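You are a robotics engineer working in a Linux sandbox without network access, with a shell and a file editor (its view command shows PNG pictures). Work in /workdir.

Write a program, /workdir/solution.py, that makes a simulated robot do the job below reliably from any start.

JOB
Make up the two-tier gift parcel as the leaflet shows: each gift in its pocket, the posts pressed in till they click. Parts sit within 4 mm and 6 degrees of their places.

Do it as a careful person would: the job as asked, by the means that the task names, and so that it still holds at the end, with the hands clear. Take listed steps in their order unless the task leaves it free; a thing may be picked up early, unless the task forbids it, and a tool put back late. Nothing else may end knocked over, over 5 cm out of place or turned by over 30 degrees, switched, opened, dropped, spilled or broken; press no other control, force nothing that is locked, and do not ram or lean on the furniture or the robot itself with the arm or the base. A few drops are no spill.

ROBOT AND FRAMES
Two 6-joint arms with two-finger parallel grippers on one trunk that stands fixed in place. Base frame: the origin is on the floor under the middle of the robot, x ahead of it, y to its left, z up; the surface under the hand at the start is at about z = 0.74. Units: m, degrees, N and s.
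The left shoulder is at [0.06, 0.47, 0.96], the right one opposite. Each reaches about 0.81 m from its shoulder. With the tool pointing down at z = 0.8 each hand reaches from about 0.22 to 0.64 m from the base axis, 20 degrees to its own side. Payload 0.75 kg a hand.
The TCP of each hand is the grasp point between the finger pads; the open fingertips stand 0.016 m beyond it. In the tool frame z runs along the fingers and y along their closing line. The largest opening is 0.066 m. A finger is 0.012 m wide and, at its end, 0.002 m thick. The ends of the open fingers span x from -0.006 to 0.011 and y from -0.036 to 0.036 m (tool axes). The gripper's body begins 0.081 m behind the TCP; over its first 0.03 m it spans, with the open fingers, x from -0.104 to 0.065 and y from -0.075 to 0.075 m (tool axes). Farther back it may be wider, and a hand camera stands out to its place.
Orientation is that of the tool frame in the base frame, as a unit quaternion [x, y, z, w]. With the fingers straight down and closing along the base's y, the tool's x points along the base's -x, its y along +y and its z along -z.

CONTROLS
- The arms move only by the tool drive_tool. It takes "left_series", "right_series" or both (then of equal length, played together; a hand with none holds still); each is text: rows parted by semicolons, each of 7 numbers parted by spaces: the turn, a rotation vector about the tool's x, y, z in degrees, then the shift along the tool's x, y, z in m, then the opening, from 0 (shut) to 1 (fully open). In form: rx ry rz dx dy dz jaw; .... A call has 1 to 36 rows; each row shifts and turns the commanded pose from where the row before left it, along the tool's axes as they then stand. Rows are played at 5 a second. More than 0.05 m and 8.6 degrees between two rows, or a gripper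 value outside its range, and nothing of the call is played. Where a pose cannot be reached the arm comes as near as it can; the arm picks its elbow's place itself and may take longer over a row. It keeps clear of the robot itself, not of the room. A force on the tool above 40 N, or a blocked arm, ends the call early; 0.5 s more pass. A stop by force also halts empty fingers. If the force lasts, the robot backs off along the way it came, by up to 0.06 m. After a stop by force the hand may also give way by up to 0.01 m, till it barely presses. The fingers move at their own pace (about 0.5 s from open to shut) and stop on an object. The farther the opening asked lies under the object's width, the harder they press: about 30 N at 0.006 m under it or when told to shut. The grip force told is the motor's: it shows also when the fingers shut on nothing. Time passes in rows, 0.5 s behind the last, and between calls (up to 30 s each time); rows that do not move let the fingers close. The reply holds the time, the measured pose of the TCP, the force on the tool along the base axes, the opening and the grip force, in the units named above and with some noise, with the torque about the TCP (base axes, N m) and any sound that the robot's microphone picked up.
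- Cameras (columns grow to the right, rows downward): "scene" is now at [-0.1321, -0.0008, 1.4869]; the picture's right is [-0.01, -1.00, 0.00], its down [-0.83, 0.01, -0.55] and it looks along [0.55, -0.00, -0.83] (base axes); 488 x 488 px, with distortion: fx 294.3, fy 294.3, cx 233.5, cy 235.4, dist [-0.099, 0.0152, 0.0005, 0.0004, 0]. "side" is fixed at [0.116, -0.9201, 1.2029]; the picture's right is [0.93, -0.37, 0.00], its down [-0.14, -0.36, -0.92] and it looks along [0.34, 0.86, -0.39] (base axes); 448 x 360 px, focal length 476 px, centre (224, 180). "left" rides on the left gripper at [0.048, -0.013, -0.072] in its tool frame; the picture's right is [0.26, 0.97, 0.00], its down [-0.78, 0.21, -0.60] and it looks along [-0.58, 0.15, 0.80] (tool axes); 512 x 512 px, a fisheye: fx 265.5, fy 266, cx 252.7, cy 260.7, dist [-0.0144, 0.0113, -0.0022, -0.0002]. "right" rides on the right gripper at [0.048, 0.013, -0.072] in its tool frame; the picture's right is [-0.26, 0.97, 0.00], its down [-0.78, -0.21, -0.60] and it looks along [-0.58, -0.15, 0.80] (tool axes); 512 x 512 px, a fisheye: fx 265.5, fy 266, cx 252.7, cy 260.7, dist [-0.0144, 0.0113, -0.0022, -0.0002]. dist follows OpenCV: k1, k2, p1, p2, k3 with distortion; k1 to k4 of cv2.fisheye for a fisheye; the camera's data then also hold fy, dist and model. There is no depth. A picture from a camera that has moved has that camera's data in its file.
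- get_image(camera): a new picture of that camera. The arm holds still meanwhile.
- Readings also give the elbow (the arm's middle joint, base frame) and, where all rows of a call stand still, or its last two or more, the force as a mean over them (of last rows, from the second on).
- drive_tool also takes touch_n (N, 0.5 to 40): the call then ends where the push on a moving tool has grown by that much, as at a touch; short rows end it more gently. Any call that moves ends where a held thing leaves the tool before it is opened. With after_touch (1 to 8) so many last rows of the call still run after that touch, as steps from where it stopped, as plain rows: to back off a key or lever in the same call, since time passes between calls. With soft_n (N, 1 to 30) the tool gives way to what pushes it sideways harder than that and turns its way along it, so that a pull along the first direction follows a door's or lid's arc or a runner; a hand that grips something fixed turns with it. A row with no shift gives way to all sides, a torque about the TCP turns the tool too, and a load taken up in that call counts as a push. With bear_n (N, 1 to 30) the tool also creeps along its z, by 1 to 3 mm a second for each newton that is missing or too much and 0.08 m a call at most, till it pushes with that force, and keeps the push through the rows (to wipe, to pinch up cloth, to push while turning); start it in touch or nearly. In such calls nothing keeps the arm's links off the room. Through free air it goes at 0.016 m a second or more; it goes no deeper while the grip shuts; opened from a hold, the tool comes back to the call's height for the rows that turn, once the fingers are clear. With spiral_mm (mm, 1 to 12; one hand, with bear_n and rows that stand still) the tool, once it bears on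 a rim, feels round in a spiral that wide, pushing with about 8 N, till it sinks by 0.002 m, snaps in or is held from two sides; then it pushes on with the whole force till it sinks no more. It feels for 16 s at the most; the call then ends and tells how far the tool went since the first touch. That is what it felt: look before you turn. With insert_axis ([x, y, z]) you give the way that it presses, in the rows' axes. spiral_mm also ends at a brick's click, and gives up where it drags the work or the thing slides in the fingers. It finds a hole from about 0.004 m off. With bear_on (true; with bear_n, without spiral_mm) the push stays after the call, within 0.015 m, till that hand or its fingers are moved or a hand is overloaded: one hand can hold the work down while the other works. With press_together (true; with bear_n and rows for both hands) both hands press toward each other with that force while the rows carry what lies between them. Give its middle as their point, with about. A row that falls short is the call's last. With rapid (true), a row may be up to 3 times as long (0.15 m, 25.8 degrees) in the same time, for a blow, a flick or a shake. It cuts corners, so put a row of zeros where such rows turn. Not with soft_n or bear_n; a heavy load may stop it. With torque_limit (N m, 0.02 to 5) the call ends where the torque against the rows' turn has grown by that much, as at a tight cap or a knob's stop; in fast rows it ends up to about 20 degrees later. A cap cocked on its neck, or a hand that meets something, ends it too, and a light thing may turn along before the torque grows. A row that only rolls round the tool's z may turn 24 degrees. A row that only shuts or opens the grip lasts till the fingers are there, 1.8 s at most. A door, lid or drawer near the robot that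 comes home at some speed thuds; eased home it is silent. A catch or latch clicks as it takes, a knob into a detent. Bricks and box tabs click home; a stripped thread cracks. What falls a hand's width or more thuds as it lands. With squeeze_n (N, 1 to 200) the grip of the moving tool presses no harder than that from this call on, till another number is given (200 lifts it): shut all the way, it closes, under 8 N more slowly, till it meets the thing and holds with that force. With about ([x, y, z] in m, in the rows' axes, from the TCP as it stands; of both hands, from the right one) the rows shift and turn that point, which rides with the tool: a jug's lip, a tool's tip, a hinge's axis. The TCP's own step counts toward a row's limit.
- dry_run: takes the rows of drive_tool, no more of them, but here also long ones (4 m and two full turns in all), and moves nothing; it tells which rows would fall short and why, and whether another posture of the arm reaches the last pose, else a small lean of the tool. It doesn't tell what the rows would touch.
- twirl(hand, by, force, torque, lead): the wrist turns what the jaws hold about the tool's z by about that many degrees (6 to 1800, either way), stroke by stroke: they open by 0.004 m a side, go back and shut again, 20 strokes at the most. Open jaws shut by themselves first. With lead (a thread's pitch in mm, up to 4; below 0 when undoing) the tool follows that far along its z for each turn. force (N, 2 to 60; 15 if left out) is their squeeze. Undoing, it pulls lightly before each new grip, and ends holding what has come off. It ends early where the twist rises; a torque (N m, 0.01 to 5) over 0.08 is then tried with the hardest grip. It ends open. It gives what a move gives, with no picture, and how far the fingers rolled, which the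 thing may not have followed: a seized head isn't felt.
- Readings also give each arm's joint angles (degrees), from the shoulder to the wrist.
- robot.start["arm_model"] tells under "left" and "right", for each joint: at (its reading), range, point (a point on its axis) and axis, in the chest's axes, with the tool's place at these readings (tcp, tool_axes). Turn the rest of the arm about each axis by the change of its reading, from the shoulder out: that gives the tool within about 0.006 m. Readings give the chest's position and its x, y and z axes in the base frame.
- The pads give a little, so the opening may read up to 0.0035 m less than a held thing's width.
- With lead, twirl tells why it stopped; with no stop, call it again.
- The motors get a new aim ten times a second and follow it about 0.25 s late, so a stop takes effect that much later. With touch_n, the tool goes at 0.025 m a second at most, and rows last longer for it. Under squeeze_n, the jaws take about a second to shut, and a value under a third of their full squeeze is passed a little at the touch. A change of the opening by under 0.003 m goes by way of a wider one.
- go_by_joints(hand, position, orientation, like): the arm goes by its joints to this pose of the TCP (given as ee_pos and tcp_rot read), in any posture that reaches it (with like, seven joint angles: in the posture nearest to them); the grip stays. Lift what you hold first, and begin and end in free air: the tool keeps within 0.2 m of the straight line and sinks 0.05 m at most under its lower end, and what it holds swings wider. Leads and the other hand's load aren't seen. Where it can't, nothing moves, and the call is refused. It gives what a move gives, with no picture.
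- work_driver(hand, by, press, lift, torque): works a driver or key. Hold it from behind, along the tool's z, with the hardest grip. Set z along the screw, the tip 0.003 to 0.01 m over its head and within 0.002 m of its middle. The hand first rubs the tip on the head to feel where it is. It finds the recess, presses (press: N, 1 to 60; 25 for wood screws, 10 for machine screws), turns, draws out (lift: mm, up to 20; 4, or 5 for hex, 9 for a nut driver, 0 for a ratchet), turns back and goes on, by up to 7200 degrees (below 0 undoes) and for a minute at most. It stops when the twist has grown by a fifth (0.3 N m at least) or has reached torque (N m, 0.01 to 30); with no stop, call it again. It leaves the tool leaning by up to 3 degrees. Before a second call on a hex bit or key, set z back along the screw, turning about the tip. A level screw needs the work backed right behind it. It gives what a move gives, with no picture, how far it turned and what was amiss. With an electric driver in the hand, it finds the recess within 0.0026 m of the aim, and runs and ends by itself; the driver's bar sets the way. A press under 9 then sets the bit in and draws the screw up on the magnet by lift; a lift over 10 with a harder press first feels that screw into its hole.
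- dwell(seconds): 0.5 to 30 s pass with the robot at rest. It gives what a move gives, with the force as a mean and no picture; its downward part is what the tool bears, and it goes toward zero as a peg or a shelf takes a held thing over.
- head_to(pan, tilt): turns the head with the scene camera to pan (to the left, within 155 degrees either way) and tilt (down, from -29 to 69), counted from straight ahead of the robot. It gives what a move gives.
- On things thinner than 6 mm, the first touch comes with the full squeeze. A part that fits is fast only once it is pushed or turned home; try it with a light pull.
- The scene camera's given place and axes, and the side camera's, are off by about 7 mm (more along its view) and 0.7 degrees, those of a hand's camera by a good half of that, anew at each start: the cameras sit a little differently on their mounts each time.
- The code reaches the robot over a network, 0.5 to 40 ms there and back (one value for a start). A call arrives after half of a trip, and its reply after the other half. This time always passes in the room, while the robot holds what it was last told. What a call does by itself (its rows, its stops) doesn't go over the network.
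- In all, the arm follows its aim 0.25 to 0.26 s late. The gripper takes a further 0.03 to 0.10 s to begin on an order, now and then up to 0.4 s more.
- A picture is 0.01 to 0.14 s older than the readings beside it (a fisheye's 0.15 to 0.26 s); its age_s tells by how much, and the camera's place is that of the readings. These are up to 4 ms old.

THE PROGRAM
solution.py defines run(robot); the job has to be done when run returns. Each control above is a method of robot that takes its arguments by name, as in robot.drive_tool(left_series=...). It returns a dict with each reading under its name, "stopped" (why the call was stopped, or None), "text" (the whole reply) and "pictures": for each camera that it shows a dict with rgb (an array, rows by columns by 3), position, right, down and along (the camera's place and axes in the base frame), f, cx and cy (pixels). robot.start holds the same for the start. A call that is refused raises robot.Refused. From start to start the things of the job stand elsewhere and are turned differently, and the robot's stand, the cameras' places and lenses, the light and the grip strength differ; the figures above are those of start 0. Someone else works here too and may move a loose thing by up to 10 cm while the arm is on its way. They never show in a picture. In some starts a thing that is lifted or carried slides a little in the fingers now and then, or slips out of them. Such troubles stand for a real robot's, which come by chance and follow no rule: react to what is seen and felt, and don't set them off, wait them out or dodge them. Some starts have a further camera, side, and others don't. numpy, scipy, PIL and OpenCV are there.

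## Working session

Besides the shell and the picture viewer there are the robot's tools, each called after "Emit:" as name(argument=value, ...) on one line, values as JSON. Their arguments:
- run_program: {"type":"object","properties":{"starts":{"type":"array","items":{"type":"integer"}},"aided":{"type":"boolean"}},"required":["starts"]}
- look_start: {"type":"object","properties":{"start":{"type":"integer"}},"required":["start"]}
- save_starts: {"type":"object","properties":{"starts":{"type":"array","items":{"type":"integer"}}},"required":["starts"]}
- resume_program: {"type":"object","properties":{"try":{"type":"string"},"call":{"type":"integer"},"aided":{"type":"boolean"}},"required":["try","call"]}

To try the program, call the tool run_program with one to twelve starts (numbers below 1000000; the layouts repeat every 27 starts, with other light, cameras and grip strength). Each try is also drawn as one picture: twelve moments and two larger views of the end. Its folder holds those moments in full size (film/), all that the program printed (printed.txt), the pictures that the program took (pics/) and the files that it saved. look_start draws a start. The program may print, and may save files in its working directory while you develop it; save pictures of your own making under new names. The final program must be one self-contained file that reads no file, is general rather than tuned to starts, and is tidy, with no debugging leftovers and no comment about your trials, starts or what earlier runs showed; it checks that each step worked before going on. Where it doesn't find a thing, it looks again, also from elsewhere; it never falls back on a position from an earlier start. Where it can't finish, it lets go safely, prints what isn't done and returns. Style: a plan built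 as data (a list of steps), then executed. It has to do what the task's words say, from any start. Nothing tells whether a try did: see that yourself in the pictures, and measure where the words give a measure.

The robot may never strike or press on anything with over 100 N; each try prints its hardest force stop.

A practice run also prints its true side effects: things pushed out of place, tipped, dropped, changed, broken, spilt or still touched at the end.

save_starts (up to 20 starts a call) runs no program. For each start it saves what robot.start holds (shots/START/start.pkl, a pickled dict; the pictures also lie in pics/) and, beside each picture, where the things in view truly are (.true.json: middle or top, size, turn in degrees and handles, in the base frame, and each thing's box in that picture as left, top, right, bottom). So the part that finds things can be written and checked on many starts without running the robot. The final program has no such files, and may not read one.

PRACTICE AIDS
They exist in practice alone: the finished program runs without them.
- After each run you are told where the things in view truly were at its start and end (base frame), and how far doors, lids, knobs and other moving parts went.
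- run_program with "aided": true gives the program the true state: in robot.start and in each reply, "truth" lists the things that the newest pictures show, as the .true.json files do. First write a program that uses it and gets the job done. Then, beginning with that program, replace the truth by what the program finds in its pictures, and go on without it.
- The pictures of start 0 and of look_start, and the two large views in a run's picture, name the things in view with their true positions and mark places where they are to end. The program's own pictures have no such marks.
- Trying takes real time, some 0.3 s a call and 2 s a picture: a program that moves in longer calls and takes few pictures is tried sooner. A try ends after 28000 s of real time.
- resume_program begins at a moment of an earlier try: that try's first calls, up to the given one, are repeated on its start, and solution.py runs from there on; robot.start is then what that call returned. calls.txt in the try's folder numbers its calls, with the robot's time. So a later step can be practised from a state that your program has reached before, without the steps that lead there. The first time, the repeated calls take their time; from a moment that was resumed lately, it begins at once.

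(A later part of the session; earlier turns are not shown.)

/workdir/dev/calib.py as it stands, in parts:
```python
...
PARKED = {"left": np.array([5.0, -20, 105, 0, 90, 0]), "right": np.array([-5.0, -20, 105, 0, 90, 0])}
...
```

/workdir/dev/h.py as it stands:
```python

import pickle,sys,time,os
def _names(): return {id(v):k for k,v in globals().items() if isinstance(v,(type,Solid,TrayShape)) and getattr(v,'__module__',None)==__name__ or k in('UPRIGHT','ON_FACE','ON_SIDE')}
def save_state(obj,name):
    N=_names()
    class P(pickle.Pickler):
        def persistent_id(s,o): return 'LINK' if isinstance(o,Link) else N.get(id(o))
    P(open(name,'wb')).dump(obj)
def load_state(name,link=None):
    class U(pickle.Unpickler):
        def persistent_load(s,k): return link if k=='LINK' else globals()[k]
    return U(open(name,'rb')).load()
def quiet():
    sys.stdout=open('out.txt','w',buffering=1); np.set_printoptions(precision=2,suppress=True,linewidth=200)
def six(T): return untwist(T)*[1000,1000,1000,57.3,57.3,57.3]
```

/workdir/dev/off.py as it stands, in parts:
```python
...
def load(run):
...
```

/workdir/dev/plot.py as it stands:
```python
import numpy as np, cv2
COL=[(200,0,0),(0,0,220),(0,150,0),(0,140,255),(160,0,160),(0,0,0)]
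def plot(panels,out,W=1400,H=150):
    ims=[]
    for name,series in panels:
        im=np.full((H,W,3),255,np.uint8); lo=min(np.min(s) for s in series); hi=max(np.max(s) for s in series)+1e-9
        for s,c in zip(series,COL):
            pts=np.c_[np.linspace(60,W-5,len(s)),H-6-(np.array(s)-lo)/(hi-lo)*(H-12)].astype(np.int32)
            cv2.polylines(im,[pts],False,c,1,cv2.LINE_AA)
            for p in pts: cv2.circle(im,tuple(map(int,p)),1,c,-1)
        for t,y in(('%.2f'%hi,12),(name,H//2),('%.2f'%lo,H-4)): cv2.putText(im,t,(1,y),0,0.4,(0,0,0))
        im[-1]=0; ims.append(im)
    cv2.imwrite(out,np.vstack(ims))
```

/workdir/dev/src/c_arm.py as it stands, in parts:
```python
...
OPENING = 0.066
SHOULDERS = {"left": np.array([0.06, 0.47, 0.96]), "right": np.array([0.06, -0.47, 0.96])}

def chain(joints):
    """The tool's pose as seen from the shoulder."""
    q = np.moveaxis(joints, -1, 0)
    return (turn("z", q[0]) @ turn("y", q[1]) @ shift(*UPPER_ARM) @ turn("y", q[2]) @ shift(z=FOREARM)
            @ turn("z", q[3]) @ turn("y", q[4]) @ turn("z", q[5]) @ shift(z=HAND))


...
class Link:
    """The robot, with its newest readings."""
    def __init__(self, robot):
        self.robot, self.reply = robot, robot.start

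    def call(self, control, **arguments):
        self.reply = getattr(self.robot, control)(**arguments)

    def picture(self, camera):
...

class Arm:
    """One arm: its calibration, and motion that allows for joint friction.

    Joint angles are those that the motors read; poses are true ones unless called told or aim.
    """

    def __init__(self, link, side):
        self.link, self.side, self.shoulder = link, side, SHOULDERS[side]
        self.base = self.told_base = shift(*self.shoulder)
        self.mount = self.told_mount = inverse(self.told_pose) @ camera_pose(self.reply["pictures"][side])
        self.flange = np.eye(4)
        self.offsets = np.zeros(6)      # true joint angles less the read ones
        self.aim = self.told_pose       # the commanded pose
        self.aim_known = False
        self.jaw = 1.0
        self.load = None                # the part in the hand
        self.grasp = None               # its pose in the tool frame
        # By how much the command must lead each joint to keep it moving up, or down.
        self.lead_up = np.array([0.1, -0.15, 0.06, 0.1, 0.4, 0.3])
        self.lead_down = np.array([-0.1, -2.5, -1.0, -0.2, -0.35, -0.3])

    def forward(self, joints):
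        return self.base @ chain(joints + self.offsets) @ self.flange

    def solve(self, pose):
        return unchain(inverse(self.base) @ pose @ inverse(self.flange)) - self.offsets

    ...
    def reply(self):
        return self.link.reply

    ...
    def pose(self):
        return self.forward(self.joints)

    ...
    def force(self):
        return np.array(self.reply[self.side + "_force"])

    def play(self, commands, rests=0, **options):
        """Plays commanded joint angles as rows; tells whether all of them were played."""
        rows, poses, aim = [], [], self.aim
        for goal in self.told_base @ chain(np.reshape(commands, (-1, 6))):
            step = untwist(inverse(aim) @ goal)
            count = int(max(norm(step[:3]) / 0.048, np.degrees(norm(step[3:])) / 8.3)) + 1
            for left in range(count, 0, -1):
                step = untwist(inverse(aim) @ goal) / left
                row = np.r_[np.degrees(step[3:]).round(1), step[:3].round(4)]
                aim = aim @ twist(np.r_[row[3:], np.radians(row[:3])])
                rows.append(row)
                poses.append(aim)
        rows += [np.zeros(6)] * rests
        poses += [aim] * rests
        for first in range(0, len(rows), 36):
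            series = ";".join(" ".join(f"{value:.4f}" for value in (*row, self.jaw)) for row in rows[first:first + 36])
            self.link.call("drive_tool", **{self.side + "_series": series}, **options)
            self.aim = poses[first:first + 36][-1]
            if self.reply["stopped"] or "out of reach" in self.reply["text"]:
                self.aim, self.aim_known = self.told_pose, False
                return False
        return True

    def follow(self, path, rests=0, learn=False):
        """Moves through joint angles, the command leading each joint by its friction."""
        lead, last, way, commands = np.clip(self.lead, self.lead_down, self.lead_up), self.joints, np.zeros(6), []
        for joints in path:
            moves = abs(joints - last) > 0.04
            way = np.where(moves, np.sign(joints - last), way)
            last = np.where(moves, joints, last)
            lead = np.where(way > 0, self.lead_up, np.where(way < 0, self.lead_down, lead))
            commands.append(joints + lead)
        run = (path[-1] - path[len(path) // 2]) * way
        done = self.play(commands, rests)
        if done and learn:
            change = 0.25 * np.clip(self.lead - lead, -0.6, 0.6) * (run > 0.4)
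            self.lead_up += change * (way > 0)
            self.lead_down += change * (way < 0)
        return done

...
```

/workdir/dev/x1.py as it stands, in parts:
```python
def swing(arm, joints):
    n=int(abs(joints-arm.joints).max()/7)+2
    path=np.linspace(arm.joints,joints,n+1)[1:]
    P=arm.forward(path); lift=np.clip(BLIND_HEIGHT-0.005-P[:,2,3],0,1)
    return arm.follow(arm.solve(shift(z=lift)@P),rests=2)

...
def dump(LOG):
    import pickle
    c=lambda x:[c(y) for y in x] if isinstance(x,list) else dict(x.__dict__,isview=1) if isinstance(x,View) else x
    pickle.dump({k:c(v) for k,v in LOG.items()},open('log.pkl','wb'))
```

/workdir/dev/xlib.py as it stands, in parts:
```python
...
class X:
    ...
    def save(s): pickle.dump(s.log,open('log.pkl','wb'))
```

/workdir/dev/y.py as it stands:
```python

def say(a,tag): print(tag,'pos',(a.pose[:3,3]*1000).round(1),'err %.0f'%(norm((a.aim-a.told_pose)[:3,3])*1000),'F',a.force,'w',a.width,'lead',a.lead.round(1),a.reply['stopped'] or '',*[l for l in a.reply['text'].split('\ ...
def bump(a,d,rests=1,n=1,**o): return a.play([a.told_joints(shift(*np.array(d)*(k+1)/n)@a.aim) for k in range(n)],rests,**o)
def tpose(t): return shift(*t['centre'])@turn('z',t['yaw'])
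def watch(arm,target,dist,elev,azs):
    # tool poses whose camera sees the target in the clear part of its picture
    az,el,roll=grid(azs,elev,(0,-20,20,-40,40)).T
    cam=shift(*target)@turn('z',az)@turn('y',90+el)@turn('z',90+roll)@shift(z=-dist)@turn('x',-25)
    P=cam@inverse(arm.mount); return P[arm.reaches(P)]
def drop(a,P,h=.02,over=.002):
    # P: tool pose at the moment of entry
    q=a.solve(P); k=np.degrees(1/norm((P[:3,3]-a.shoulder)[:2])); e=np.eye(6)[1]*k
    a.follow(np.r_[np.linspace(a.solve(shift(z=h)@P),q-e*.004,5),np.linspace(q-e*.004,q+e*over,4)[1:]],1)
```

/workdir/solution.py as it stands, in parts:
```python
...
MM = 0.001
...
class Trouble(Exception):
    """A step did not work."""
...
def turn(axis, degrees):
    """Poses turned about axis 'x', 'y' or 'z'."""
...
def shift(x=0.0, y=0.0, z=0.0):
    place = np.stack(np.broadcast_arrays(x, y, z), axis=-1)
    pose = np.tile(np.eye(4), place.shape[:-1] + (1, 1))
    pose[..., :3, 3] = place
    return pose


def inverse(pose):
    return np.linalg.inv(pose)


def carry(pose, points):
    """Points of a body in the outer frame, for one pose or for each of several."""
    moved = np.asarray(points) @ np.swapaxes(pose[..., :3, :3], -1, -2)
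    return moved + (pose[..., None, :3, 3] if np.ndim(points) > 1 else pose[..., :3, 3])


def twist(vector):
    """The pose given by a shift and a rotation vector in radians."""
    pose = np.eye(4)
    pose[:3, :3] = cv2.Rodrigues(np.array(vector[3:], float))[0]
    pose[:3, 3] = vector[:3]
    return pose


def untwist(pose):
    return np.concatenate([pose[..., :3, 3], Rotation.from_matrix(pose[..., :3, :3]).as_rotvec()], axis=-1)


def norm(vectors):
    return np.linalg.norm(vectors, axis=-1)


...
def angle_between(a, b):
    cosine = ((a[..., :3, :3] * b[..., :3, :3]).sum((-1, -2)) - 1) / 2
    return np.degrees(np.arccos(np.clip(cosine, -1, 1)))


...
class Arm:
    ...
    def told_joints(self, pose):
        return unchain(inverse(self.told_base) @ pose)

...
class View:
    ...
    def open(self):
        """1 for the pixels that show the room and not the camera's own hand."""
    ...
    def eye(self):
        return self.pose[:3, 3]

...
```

```bash
cd /workdir/dev; python - <<'EOF'
s=open('src/c_arm.py').read()
i=s.index('class Arm:')
head=s[:i]
head=head.replace('''SHOULDERS = {''','''# By how much the command must lead each joint to keep it turning down (first row) or up, and
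# what each metre of the arm's extension and each newton of load add to that.
LEADS = np.array([[-0.12, -0.7, -0.9, -0.22, -0.38, -0.3], [0.12, 0.35, 0.1, 0.22, 0.35, 0.3]])
LEADS_BY_EXTENSION = np.array([[0, -3.6, 0, 0, 0, 0], [0, -1.15, 0, 0, 0, 0]])
LEADS_BY_LOAD = np.array([[0, -0.26, -0.07, 0, 0, 0], [0, -0.08, -0.05, 0, 0, 0]])
SHOULDERS = {''')
head=head.replace('''        self.robot, self.reply = robot, robot.start

    def call(self, control, **arguments):
        self.reply = getattr(self.robot, control)(**arguments)
''','''        self.robot, self.reply, self.clicks = robot, robot.start, 0

    def call(self, control, **arguments):
        try:
            self.reply = getattr(self.robot, control)(**arguments)
        except self.robot.Refused as refusal:
            raise Trouble(f"{control} was refused: {refusal}") from refusal
        self.clicks += any(line.startswith("heard") and ("snap" in line or "click" in line)
                           for line in self.reply["text"].splitlines())
''')
body=s[i:]
j=body.index('    def follow(')
body=body[:j]
body=body.replace('''        self.load = None                # the part in the hand
        self.grasp = None               # its pose in the tool frame
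        # By how much the command must lead each joint to keep it moving up, or down.
        self.lead_up = np.array([0.1, -0.15, 0.06, 0.1, 0.4, 0.3])
        self.lead_down = np.array([-0.1, -2.5, -1.0, -0.2, -0.35, -0.3])
''','''        self.load = None                # the part in the hand
        self.learnt_leads = LEADS.copy()
''')
body=body.replace('''            if self.reply["stopped"] or "out of reach" in self.reply["text"]:
                self.aim, self.aim_known = self.told_pose, False
                return False
        return True
''','''            if options or self.reply["stopped"] or "out of reach" in self.reply["text"]:
                self.aim, self.aim_known = self.told_pose, False
                if not options:
                    raise Trouble(self.reply["stopped"] or f"the {self.side} arm fell short")
''').replace('''"""Plays commanded joint angles as rows; tells whether all of them were played."""''','''"""Plays commanded joint angles as rows."""''')
body+='''    def leads(self, joints):
        """The leads at which the joints turn down, and up."""
        weight = self.load.kind.weight if self.load else 0.0
        return self.learnt_leads + LEADS_BY_EXTENSION * norm(chain(joints)[:2, 3]) + LEADS_BY_LOAD * weight

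    def follow(self, path, rests=0, learn=False):
        """Moves through joint angles, the command leading each joint by its friction."""
        lead, last, way, commands = np.clip(self.lead, *self.leads(self.joints)), self.joints, np.zeros(6), []
        for joints in path:
            moves = abs(joints - last) > 0.04
            way = np.where(moves, np.sign(joints - last), way)
            last = np.where(moves, joints, last)
            lead = np.select([way < 0, way > 0], self.leads(joints), lead)
            commands.append(joints + lead)
        self.play(commands, rests)
        if learn:
            ran = (path[-1] - path[len(path) // 2]) * way > 0.4
            self.learnt_leads += 0.15 * np.clip(self.lead - lead, -0.6, 0.6) * ran * [way < 0, way > 0]

    def slide(self, goal, step=10 * MM, rests=0, learn=False):
        """Moves the tool along a straight line."""
        start = self.pose
        change = untwist(inverse(start) @ goal)
        count = int(max(norm(change[:3]) / step, np.degrees(norm(change[3:])) / 4)) + 1
        poses = np.array([start @ twist(change * part) for part in np.arange(1, count + 1) / count])
        self.follow(self.solve(poses), rests, learn)

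    def sink(self, foot, mouth, depth, push, half_length=0.0):
        """Lowers a held part's foot (a pose in the tool frame) into a mouth, steering at each step.

        Ends at the depth, or where it meets the push, and tells how deep the foot is.
        """
        weights = np.array([1, 1, 1, 0.01, 0.01, half_length + 0.01]) / (0.1 * MM)
        reluctance = np.diag([3.0, 0.1, 6.0, 2.5, 1.0, 1.0])
        patience = 8
        for _ in range(45):
            joints = self.joints
            feet = self.forward(joints + np.r_[np.zeros((1, 6)), 0.1 * np.eye(6)]) @ foot
            errors = np.c_[feet[:, :3, 3] - mouth[:3, 3], untwist(feet @ inverse(mouth))[:, 3:]]
            error, slopes = errors[0], (errors[1:] - errors[0]).T / 0.1
            height = error[2]
            if -height > depth or self.force[2] > push:
                break
            step = np.clip(max(height - 2.5 * MM, -height), 1.5 * MM, 4 * MM)
            at_rim = -0.5 * MM < height < 4 * MM
            wanted = -np.r_[error[:2], height if at_rim else step, error[3:]]
            weighted = slopes.T * weights ** 2
            change = np.linalg.solve(weighted @ slopes + reluctance ** 2, weighted @ wanted)
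            aside = (wanted - slopes[:, 1] * wanted[2] / slopes[2, 1])[:2]
            astray = norm(aside) + abs(error[5]) * half_length
            wait = at_rim and astray > 0.55 * MM and patience > 0
            patience -= wait
            change *= 0.0 if at_rim and not wait else 0.8
            change[1] = 0.0 if wait else -step / slopes[2, 1]
            self.nudge(change, hold_height=wait)
        return -height

    def nudge(self, change, hold_height):
        """Turns the joints a little, skipping a part of their dead bands."""
        down, up = self.leads(self.joints)
        low = np.where(change > 0.03, down + 0.68 * (up - down), down - 0.5)
        high = np.where(change < -0.03, up - 0.68 * (up - down), up + 0.5)
        low[1], high[1] = (up[1] - 1.0,) * 2 if hold_height else (up[1] - 0.25, up[1] + 3.5)
        self.play(self.joints + np.clip(self.lead, low, high) + change)

    def anchor(self):
        """Gives the arm an absolute command, so that its aim is known exactly. Needs free air."""
        aim = self.told_pose
        self.link.call("go_by_joints", hand=self.side, position=self.reply[self.side + "_ee_pos"],
                       orientation=self.reply[self.side + "_tcp_rot"])
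        self.aim, self.aim_known = aim, True

    def set_jaw(self, width, rests=2):
        self.jaw = float(np.clip(width / OPENING, 0, 1))
        self.play([], rests)
'''
open('src/c_arm.py','w').write(head+body)
EOF
cat > x4.py <<'EOF'
def run(robot):
    quiet(); link=Link(robot); rng=np.random.default_rng(int(abs(link.reply['left_ee_pos'][0])*1e4)); D=[]
    arms=[Arm(link,s) for s in SHOULDERS]
    for a in arms: a.anchor(); swing(a,PARKED[a.side])
    for ia,a in enumerate(arms):
      old=a.nudge
      def nd(c,hold_height):
        old(c,hold_height); rec(hold_height)
      a.nudge=nd
      for ip,(r,t,s) in enumerate(((.55,0,0),(.58,12,10),(.63,22,-10),(.68,35,5))):
          for rep in range(5):
            P=shift(*a.shoulder)@turn('z',(-65,65)[ia]+rng.normal()*2)@shift(r+rng.normal()*.003,0,-.055)@turn('y',180-t)@turn('x',s)@turn('z',20)
            M=shift(*P[:3,3]-[0,0,.06]); foot=inverse(P)@M; E=[]
            def rec(w): E.append(np.r_[carry(turn('z',-a.joints[0]),((a.pose@foot)-M)[:3,3])*1000,w,angle_between(a.pose,P),a.lead])
            swing(a,a.solve(shift(z=.05)@P)); a.slide(shift(z=.015)@P,rests=1,learn=True); rec(0)
            a.sink(foot,M,.010,9,.028); D.append(np.array(E))
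      print(a.learnt_leads-LEADS)
      swing(a,PARKED[a.side])
    pickle.dump(D,open('d.pkl','wb'))
EOF
cat src/[a-f]_*.py calib.py x1.py h.py y.py x4.py > ../solution.py
cat > v4.py <<'EOF'
from off import *
D=sum([pickle.load(open(f,'rb')) for f in glob.glob('/workdir/runs/'+sys.argv[1]+'*/d.pkl')],[])
for z in(1,0,-1,-5):
    X=[]
    for E in D:
        i=np.argmax(E[:,2]<z); t=(E[i-1,2]-z)/(E[i-1,2]-E[i,2]); X.append(np.r_[E[i-1,:2]*(1-t)+E[i,:2]*t,E[i,3]])
    X=np.array(X); print(z,X.mean(0),X.std(0),np.percentile(norm(X[:,:2]),[50,75,90,97]))
print(np.mean([len(E) for E in D]),np.mean([E[:,3].sum() for E in D]),np.mean([E[-1,4] for E in D]))
for E in D[3:40:12]: print(E[:,[0,1,2,3,6,7,9]].T.round(1))
EOF
```

```text
(no output)
```

Emit:
run_program(starts=[48], aided=true)

```text
start 48: the program ran to its end; ended at 598 s after 692 calls; force stops 0; side effects: none; picture: runs/026_start48/film.png
truly, at the start (base frame, m): large rattan tray middle [0.484, 0.006, 0.756], turned -92.0 degrees; tea carton middle [0.634, 0.12, 0.778], turned 171.0 degrees; coffee carton middle [0.436, 0.235, 0.786], turned 51.0 degrees; date carton middle [0.617, 0.364, 0.786], turned -4.0 degrees; small jam jar middle [0.631, 0.285, 0.776], turned 17.0 degrees; small honey jar middle [0.564, 0.492, 0.768], turned -99.0 degrees; small jam jar middle [0.302, 0.073, 0.768], turned -16.0 degrees; small honey jar middle [0.362, 0.494, 0.768], turned -44.0 degrees; small rattan tray middle [0.387, -0.3, 0.764], turned -90.0 degrees; sweet carton middle [0.318, -0.093, 0.767], turned 22.0 degrees; sweet carton middle [0.319, 0.148, 0.767], turned -145.0 degrees; sweet carton middle [0.487, 0.377, 0.775], turned 20.0 degrees; sweet carton middle [0.543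, 0.355, 0.775], turned -29.0 degrees; sweet carton middle [0.686, 0.49, 0.767], turned -103.0 degrees; greeting sign middle [0.507, -0.395, 0.771], turned -90.0 degrees; rattan arch middle [0.602, -0.3, 0.8], turned -90.0 degrees
truly, at the end (base frame, m): large rattan tray middle [0.484, 0.006, 0.756], turned -92.0 degrees; tea carton middle [0.634, 0.12, 0.778], turned 171.0 degrees; coffee carton middle [0.436, 0.235, 0.786], turned 51.0 degrees; date carton middle [0.617, 0.364, 0.786], turned -4.0 degrees; small jam jar middle [0.631, 0.285, 0.776], turned 17.0 degrees; small honey jar middle [0.564, 0.492, 0.768], turned -99.0 degrees; small jam jar middle [0.302, 0.073, 0.768], turned -16.0 degrees; small honey jar middle [0.362, 0.494, 0.768], turned -44.0 degrees; small rattan tray middle [0.387, -0.3, 0.764], turned -90.0 degrees; sweet carton middle [0.318, -0.093, 0.767], turned 22.0 degrees; sweet carton middle [0.319, 0.148, 0.767], turned -145.0 degrees; sweet carton middle [0.487, 0.377, 0.775], turned 20.0 degrees; sweet carton middle [0.543, 0.355, 0.775], turned -29.0 degrees; sweet carton middle [0.686, 0.49, 0.767], turned -103.0 degrees; greeting sign middle [0.507, -0.395, 0.771], turned -90.0 degrees; rattan arch middle [0.602, -0.3, 0.8], turned -90.0 degrees
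```

```bash
cd /workdir/dev; python v4.py 026; cat ../runs/026*/out.txt
```

```text
1 [-0.37 -0.11  0.25] [0.95 0.52 0.43] [0.89 1.46 1.83 1.9 ]
0 [-0.36 -0.14  0.25] [0.95 0.42 0.43] [0.83 1.35 1.8  2.01]
-1 [-0.45 -0.09  0.2 ] [0.95 0.49 0.4 ] [0.93 1.33 1.94 2.2 ]
-5 [-0.32 -0.1   0.  ] [0.91 0.47 0.  ] [0.88 1.17 1.61 2.27]
16.15 5.425 1.2913646939428016
[[ -0.5  -0.4  -0.    0.7   0.4  -2.6  -2.    0.3]
 [  0.4  -0.7  -0.8  -0.   -0.3   0.2   0.4   0.2]
 [ 12.1   9.4   5.9   3.    1.1  -3.7  -8.1 -12.3]
 [  0.    0.    0.    0.    0.    0.    0.    0. ]
 [ -2.8  -0.3  -0.2  -0.1  -0.   -0.5  -0.7  -0.6]
 [ -0.   -0.2  -0.2  -0.4  -0.6  -0.4  -0.1   0.1]
 [ -0.2  -0.1  -0.1   0.2   0.4  -0.3  -0.8  -0.7]]
[[ -0.8  -1.9  -0.9   2.9  -1.7  -1.6   0.    1.5  -2.   -1.3   0.4   0.6   0.8  -1.9  -0.9   1.4   2.    1.2  -1.4  -0.8   0.9   0. ]
 [  0.5   0.1   0.8   1.7  -0.8   0.2   0.2   0.   -0.1  -0.1   0.   -2.2  -1.   -0.1   0.3   1.    0.9   0.4  -1.   -0.4  -0.2  -0.3]
 [ 14.2   5.5   3.4   8.4   3.    2.5   3.1   3.6   2.1   2.3   2.7   2.6   2.1  -0.6  -0.9  -0.2  -1.4  -1.9  -5.7  -9.9  -9.8 -14.8]
 [  0.    0.    0.    1.    0.    1.    1.    1.    1.    1.    1.    0.    1.    0.    0.    0.    0.    0.    0.    0.    0.    0. ]
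 [ -0.   -0.6  -0.5  -1.6  -0.6  -1.4  -1.4  -1.6  -1.2  -1.4  -1.5  -0.6  -1.3  -0.5  -0.5  -0.4  -0.3  -0.2  -0.3  -0.5  -0.1  -0.1]
 [ -0.9  -0.6  -0.7   0.3   0.3   0.2   0.    0.5  -0.   -0.    0.1   0.1  -0.3  -0.7  -0.5  -0.6  -0.8  -0.8  -0.7  -0.4  -0.6  -0.7]
 [  0.4  -0.6  -0.6  -1.   -0.4  -0.7  -0.6  -0.7  -0.1  -0.4  -0.4  -0.4   0.1  -0.1  -0.5  -0.1   0.2   0.4  -0.   -0.3  -0.1   0.1]]
[[  0.   -1.8   0.6  -1.6   1.6   0.3  -0.7   0.   -0.2]
 [  0.8  -0.4  -0.2  -0.3   0.1  -0.5   0.4   0.4   0.4]
 [ 14.    8.3   6.8  -0.9  -2.3  -2.8  -6.3  -7.8 -12. ]
 [  0.    0.    0.    0.    0.    0.    0.    0.    0. ]
 [ -0.4  -0.3  -0.1  -0.2  -0.6  -0.4  -0.5  -0.1   0.1]
 [  0.1  -0.6  -0.5  -0.9  -0.2  -0.2  -0.2  -0.4  -0.6]
 [ -0.3  -0.   -0.    0.1  -0.2   0.   -0.2  -0.1   0.2]]
[[ -0.    0.1  -0.4  -0.    0.6   1.6  -2.2   0.7   1.8   1.1  -0.2  -0.2  -0.5   0.8  -1.2   0.8   1.7  -1.   -1.2   0.5   0.2  -1.2]
 [  0.6   0.3   0.   -0.1  -0.5  -0.3   0.4  -0.    0.4  -0.3  -0.4  -0.2   0.2  -0.1  -0.5  -0.2  -0.4  -0.1   0.3   0.4   0.5   1. ]
 [ 15.6  13.1   8.5   4.1   2.2   6.    0.4   2.3   3.4   5.1   4.5   4.4   0.6   1.3   1.8   2.7   2.3  -0.8  -3.1  -3.6  -6.8 -13.2]
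 [  0.    0.    0.    0.    0.    1.    0.    1.    0.    1.    0.    0.    0.    1.    1.    1.    0.    1.    0.    0.    0.    0. ]
 [ -0.3   0.    0.1  -0.   -0.1  -1.3  -0.3  -1.5  -0.6  -1.4  -0.6  -0.4  -0.6  -1.4  -1.5  -1.5  -0.7  -1.4  -0.9  -0.7  -0.4  -0.4]
 [ -0.4  -0.8  -1.   -1.   -0.9  -0.5  -1.3  -1.   -0.9  -0.7  -0.4  -0.5  -0.3  -0.2   0.2   0.3   0.4  -0.2   0.1   0.4  -0.2  -0.7]
 [  0.    0.3   0.2   0.    0.2  -0.1   0.4   0.    0.1  -0.   -0.2  -0.3  -0.5  -0.3  -0.6  -0.5  -0.4   0.3  -0.4  -0.6  -0.2   0.1]]
[[ 0.    0.    0.    0.    0.07  0.01]
 [ 0.    0.   -0.01  0.    0.   -0.01]]
[[ 0.    0.    0.    0.03  0.24  0.02]
 [ 0.    0.   -0.29  0.    0.   -0.04]]
```

```bash
cd /workdir/dev; cat > x4.py <<'EOF'
def run(robot):
    quiet(); link=Link(robot); D=[]
    arms=[Arm(link,s) for s in SHOULDERS]
    for a in arms: a.anchor(); swing(a,PARKED[a.side])
    ia=1; a=arms[1]
    def log(tag): D.append(np.r_[ia,ip,tag,a.joints,a.told_joints(a.aim),a.force,a.reply[a.side+'_wrist_torque'],np.array(a.reply['right_joint angles'])[[0,1,3,4,5,6]]])
    for ip,(r,t,s) in enumerate(((.5,0,0),(.62,22,-10))):
        P=shift(*a.shoulder)@turn('z',(-65,65)[ia])@shift(r,0,-.02)@turn('y',180-t)@turn('x',s)@turn('z',20)
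        swing(a,a.solve(P)); c=a.joints+a.leads(a.joints).mean(0)
        for j,st in((1,.15),(4,.12),(2,.12),(0,.05)):
            for sg in [1]*20 if j==1 else [1]*10+[-1]*14+[1]*3:
                c=c+sg*st*np.eye(6)[j]; a.play(c,1); log(j)
    np.save('d.npy',D)
EOF
cat src/[a-f]_*.py calib.py x1.py h.py y.py x4.py > ../solution.py
cat > v5.py <<'EOF'
from off import *
from plot import plot
D=np.load(glob.glob('/workdir/runs/'+sys.argv[1]+'*/d.npy')[0]); q=D[:,3:9]; c=D[:,9:15]; L=c-q; qq=D[:,21:27]
q0=np.array([q[D[:,1]==p][0] for p in D[:,1]])
plot([('q%d'%(j+1),[(q-q0)[:,j],(c-q0)[:,j],(qq-q0)[:,j]]) for j in range(5)],'/workdir/tmp/m.png',1500,170)
EOF
```

```text
(no output)
```

Emit:
run_program(starts=[48], aided=true)

```text
start 48: the program ran to its end; ended at 199 s after 208 calls; force stops 0; side effects: none; picture: runs/027_start48/film.png
truly, at the start (base frame, m): large rattan tray middle [0.484, 0.006, 0.756], turned -92.0 degrees; tea carton middle [0.634, 0.12, 0.778], turned 171.0 degrees; coffee carton middle [0.436, 0.235, 0.786], turned 51.0 degrees; date carton middle [0.617, 0.364, 0.786], turned -4.0 degrees; small jam jar middle [0.631, 0.285, 0.776], turned 17.0 degrees; small honey jar middle [0.564, 0.492, 0.768], turned -99.0 degrees; small jam jar middle [0.302, 0.073, 0.768], turned -16.0 degrees; small honey jar middle [0.362, 0.494, 0.768], turned -44.0 degrees; small rattan tray middle [0.387, -0.3, 0.764], turned -90.0 degrees; sweet carton middle [0.318, -0.093, 0.767], turned 22.0 degrees; sweet carton middle [0.319, 0.148, 0.767], turned -145.0 degrees; sweet carton middle [0.487, 0.377, 0.775], turned 20.0 degrees; sweet carton middle [0.543, 0.355, 0.775], turned -29.0 degrees; sweet carton middle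 [0.686, 0.49, 0.767], turned -103.0 degrees; greeting sign middle [0.507, -0.395, 0.771], turned -90.0 degrees; rattan arch middle [0.602, -0.3, 0.8], turned -90.0 degrees
truly, at the end (base frame, m): large rattan tray middle [0.484, 0.006, 0.756], turned -92.0 degrees; tea carton middle [0.634, 0.12, 0.778], turned 171.0 degrees; coffee carton middle [0.436, 0.235, 0.786], turned 51.0 degrees; date carton middle [0.617, 0.364, 0.786], turned -4.0 degrees; small jam jar middle [0.631, 0.285, 0.776], turned 17.0 degrees; small honey jar middle [0.564, 0.492, 0.768], turned -99.0 degrees; small jam jar middle [0.302, 0.073, 0.768], turned -16.0 degrees; small honey jar middle [0.362, 0.494, 0.768], turned -44.0 degrees; small rattan tray middle [0.387, -0.3, 0.764], turned -90.0 degrees; sweet carton middle [0.318, -0.093, 0.767], turned 22.0 degrees; sweet carton middle [0.319, 0.148, 0.767], turned -145.0 degrees; sweet carton middle [0.487, 0.377, 0.775], turned 20.0 degrees; sweet carton middle [0.543, 0.355, 0.775], turned -29.0 degrees; sweet carton middle [0.686, 0.49, 0.767], turned -103.0 degrees; greeting sign middle [0.507, -0.395, 0.771], turned -90.0 degrees; rattan arch middle [0.602, -0.3, 0.8], turned -90.0 degrees
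```

```bash
cd /workdir/dev; python v5.py 027
```

```text
(no output)
```

View /workdir/tmp/m.png

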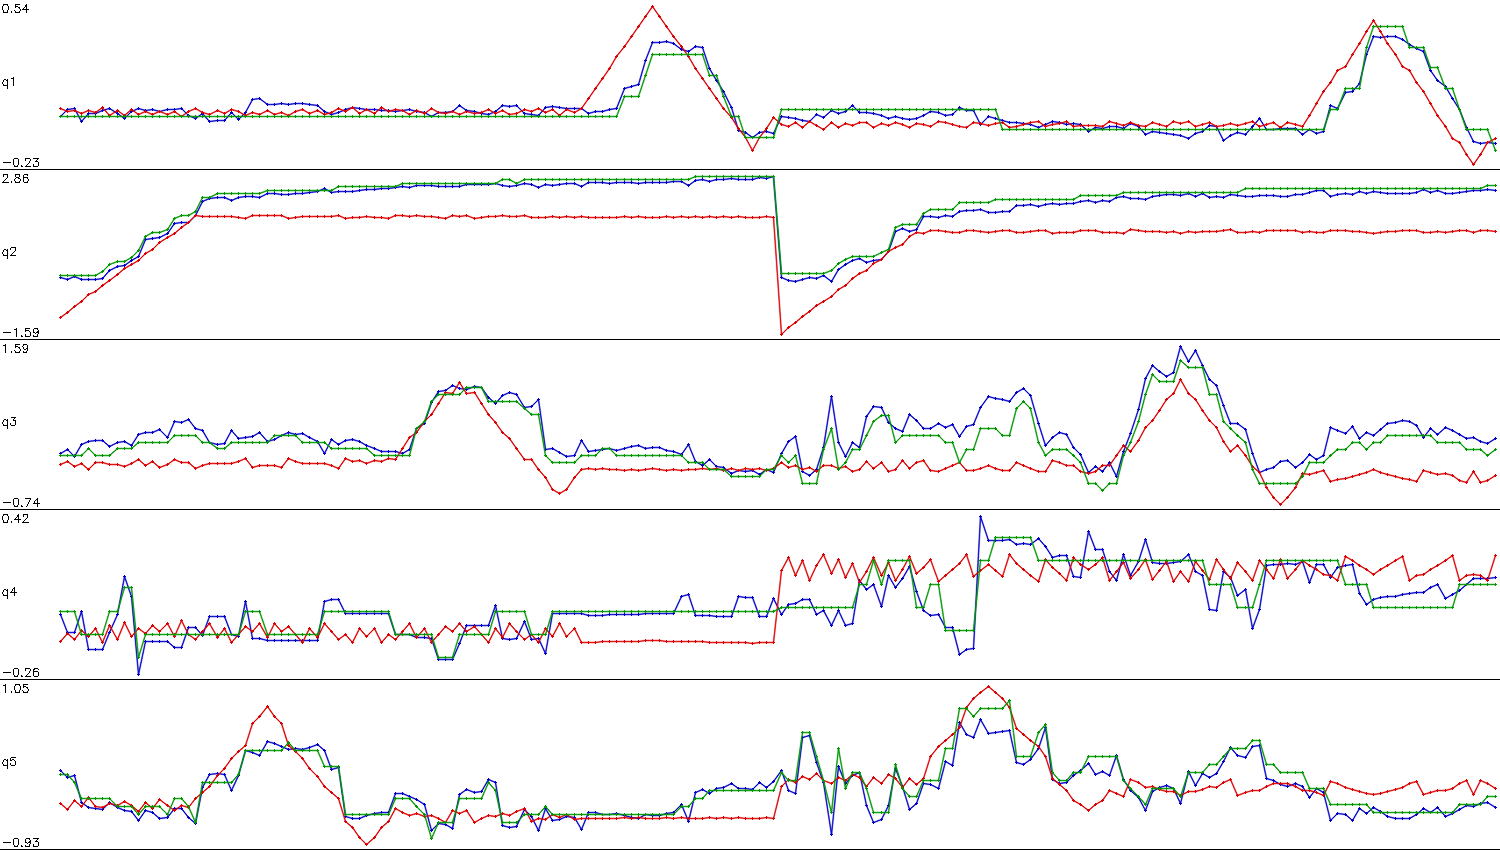

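```bash
cd /workdir/dev; cat > x4.py <<'EOF'
def run(robot):
    quiet(); link=Link(robot); D=[]
    arms=[Arm(link,s) for s in SHOULDERS]
    for a in arms: a.anchor(); swing(a,PARKED[a.side])
    ia=1; a=arms[1]
    def log(tag): D.append(np.r_[ia,ip,tag,a.joints,a.told_joints(a.aim),a.force,a.reply[a.side+'_wrist_torque'],np.array(a.reply['right_joint angles'])[[0,1,3,4,5,6]]])
    def direct(c):
        P=a.told_base@chain(c); link.call('go_by_joints',hand=a.side,position=list(P[:3,3]),orientation=list(Rotation.from_matrix(P[:3,:3]).as_quat()),like=list(np.insert(c,2,0))); a.aim=P
    for ip,(r,t,s) in enumerate(((.62,22,-10),)*2):
        P=shift(*a.shoulder)@turn('z',(-65,65)[ia])@shift(r,0,-.02)@turn('y',180-t)@turn('x',s)@turn('z',20)
        swing(a,a.solve(P)); c=a.joints+a.leads(a.joints).mean(0); print(link.reply['t'],time.time())
        for j,st in((1,.15),(4,.12),(2,.12),(0,.05)):
            for sg in [1]*20 if j==1 else [1]*10+[-1]*14+[1]*3:
                c=c+sg*st*np.eye(6)[j]
                if ip==0: direct(c)
                else: a.play([c+np.eye(6)[5]*k for k in(1,-1,1,0)],1)
                log(j)
        print(link.reply['text'],time.time())
    np.save('d.npy',D)
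EOF
cat src/[a-f]_*.py calib.py x1.py h.py y.py x4.py > ../solution.py
```

```text
(no output)
```

Emit:
run_program(starts=[48], aided=true)

```text
start 48: the program ran to its end; ended at 239 s after 208 calls; force stops 0; side effects: none; picture: runs/028_start48/film.png
truly, at the start (base frame, m): large rattan tray middle [0.484, 0.006, 0.756], turned -92.0 degrees; tea carton middle [0.634, 0.12, 0.778], turned 171.0 degrees; coffee carton middle [0.436, 0.235, 0.786], turned 51.0 degrees; date carton middle [0.617, 0.364, 0.786], turned -4.0 degrees; small jam jar middle [0.631, 0.285, 0.776], turned 17.0 degrees; small honey jar middle [0.564, 0.492, 0.768], turned -99.0 degrees; small jam jar middle [0.302, 0.073, 0.768], turned -16.0 degrees; small honey jar middle [0.362, 0.494, 0.768], turned -44.0 degrees; small rattan tray middle [0.387, -0.3, 0.764], turned -90.0 degrees; sweet carton middle [0.318, -0.093, 0.767], turned 22.0 degrees; sweet carton middle [0.319, 0.148, 0.767], turned -145.0 degrees; sweet carton middle [0.487, 0.377, 0.775], turned 20.0 degrees; sweet carton middle [0.543, 0.355, 0.775], turned -29.0 degrees; sweet carton middle [0.686, 0.49, 0.767], turned -103.0 degrees; greeting sign middle [0.507, -0.395, 0.771], turned -90.0 degrees; rattan arch middle [0.602, -0.3, 0.8], turned -90.0 degrees
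truly, at the end (base frame, m): large rattan tray middle [0.484, 0.006, 0.756], turned -92.0 degrees; tea carton middle [0.634, 0.12, 0.778], turned 171.0 degrees; coffee carton middle [0.436, 0.235, 0.786], turned 51.0 degrees; date carton middle [0.617, 0.364, 0.786], turned -4.0 degrees; small jam jar middle [0.631, 0.285, 0.776], turned 17.0 degrees; small honey jar middle [0.564, 0.492, 0.768], turned -99.0 degrees; small jam jar middle [0.302, 0.073, 0.768], turned -16.0 degrees; small honey jar middle [0.362, 0.494, 0.768], turned -44.0 degrees; small rattan tray middle [0.387, -0.3, 0.764], turned -90.0 degrees; sweet carton middle [0.318, -0.093, 0.767], turned 22.0 degrees; sweet carton middle [0.319, 0.148, 0.767], turned -145.0 degrees; sweet carton middle [0.487, 0.377, 0.775], turned 20.0 degrees; sweet carton middle [0.543, 0.355, 0.775], turned -29.0 degrees; sweet carton middle [0.686, 0.49, 0.767], turned -103.0 degrees; greeting sign middle [0.507, -0.395, 0.771], turned -90.0 degrees; rattan arch middle [0.602, -0.3, 0.8], turned -90.0 degrees
```

```bash
cd /workdir/dev; python v5.py 028; grep -v '^left\|^chest' ../runs/028*/out.txt | head -30
```

```text
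12.8 1797960116.0254955
t: 85.0
right_ee_pos: [0.3233, 0.0923, 0.915]
right_tcp_rot: [-0.385, 0.902, 0.181, 0.07]
right_force: [0.8, 0.6, 0.4]
right_wrist_torque: [0.0, -0.01, 0.01]
right_grip_width: 0.0659
right_grasp_force: 0.0
right_joint angles: [61.3, 45.5, 0.0, 49.8, 12.3, 65.7, 11.9]
right_elbow: [0.1836, -0.2461, 1.1281]
head pan, tilt: [2.4, 52.9] 1797960169.1449292
86.3 1797960169.9244125
t: 239.3
right_ee_pos: [0.3217, 0.0874, 0.9076]
right_tcp_rot: [-0.387, 0.904, 0.173, 0.06]
right_force: [0.3, 0.3, 0.4]
right_wrist_torque: [-0.11, 0.14, 0.05]
right_grip_width: 0.0659
right_grasp_force: 0.1
right_joint angles: [61.2, 45.7, 0.0, 50.7, 12.3, 66.3, 11.5]
right_elbow: [0.182, -0.2411, 1.1271]
right joints allow a turn about the tool's z of: [160.0, -180.0]
head pan, tilt: [2.4, 52.9] 1797960267.6228971
```

View /workdir/tmp/m.png

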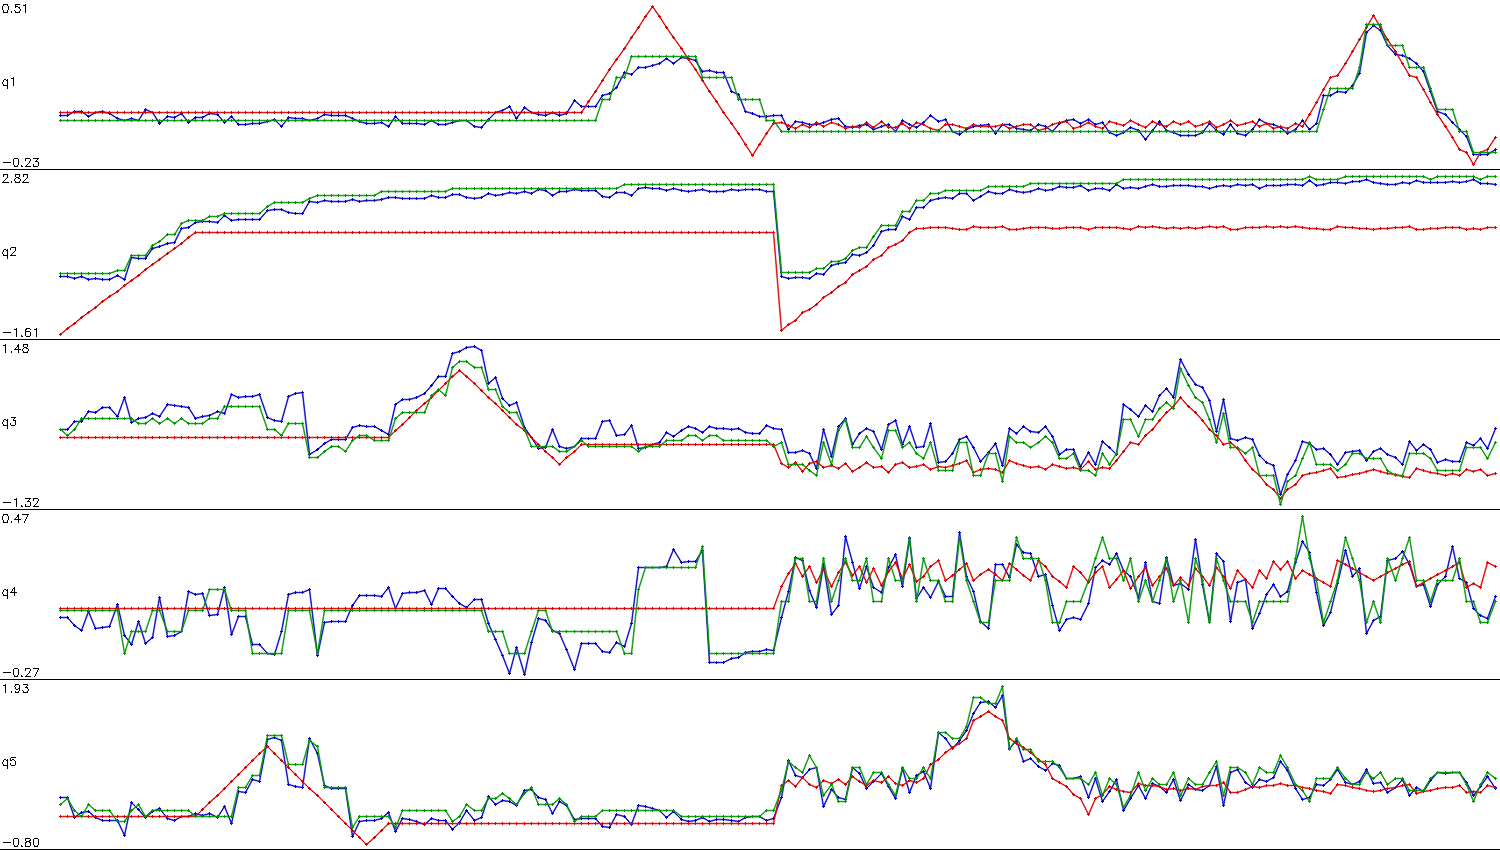

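```bash
cd /workdir/dev; cat > v6.py <<'EOF'
from off import *
from plot import plot
D=np.vstack([np.load(glob.glob('/workdir/runs/'+r+'*/d.npy')[0])+np.eye(27)[1]*2*i for i,r in enumerate(('027','028'))]); O=[]
for p in range(4):
    d=D[D[:,1]==p]; q0=d[10,3:9]; P=chain(q0); goal=P[:3,3]-[0,0,.06]; tip=carry(inverse(P),goal)
    def land(q):
        a,b=carry(chain(np.array([q,q+[0,.1,0,0,0,0]])),tip); return np.r_[carry(turn('z',-q0[0]),a+(b-a)*(goal[2]-a[2])/(b-a)[2]-goal)[:2],a[2]-goal[2]]*1000
    O+=[np.r_[land(x[3:9]),land(x[9:15])] for x in d]
O=np.array(O); plot([(n,[O[:,j],O[:,j+3]]) for j,n in enumerate('rtz')],'/workdir/tmp/m.png',1900,230)
EOF
python v6.py
```

```text
(no output)
```

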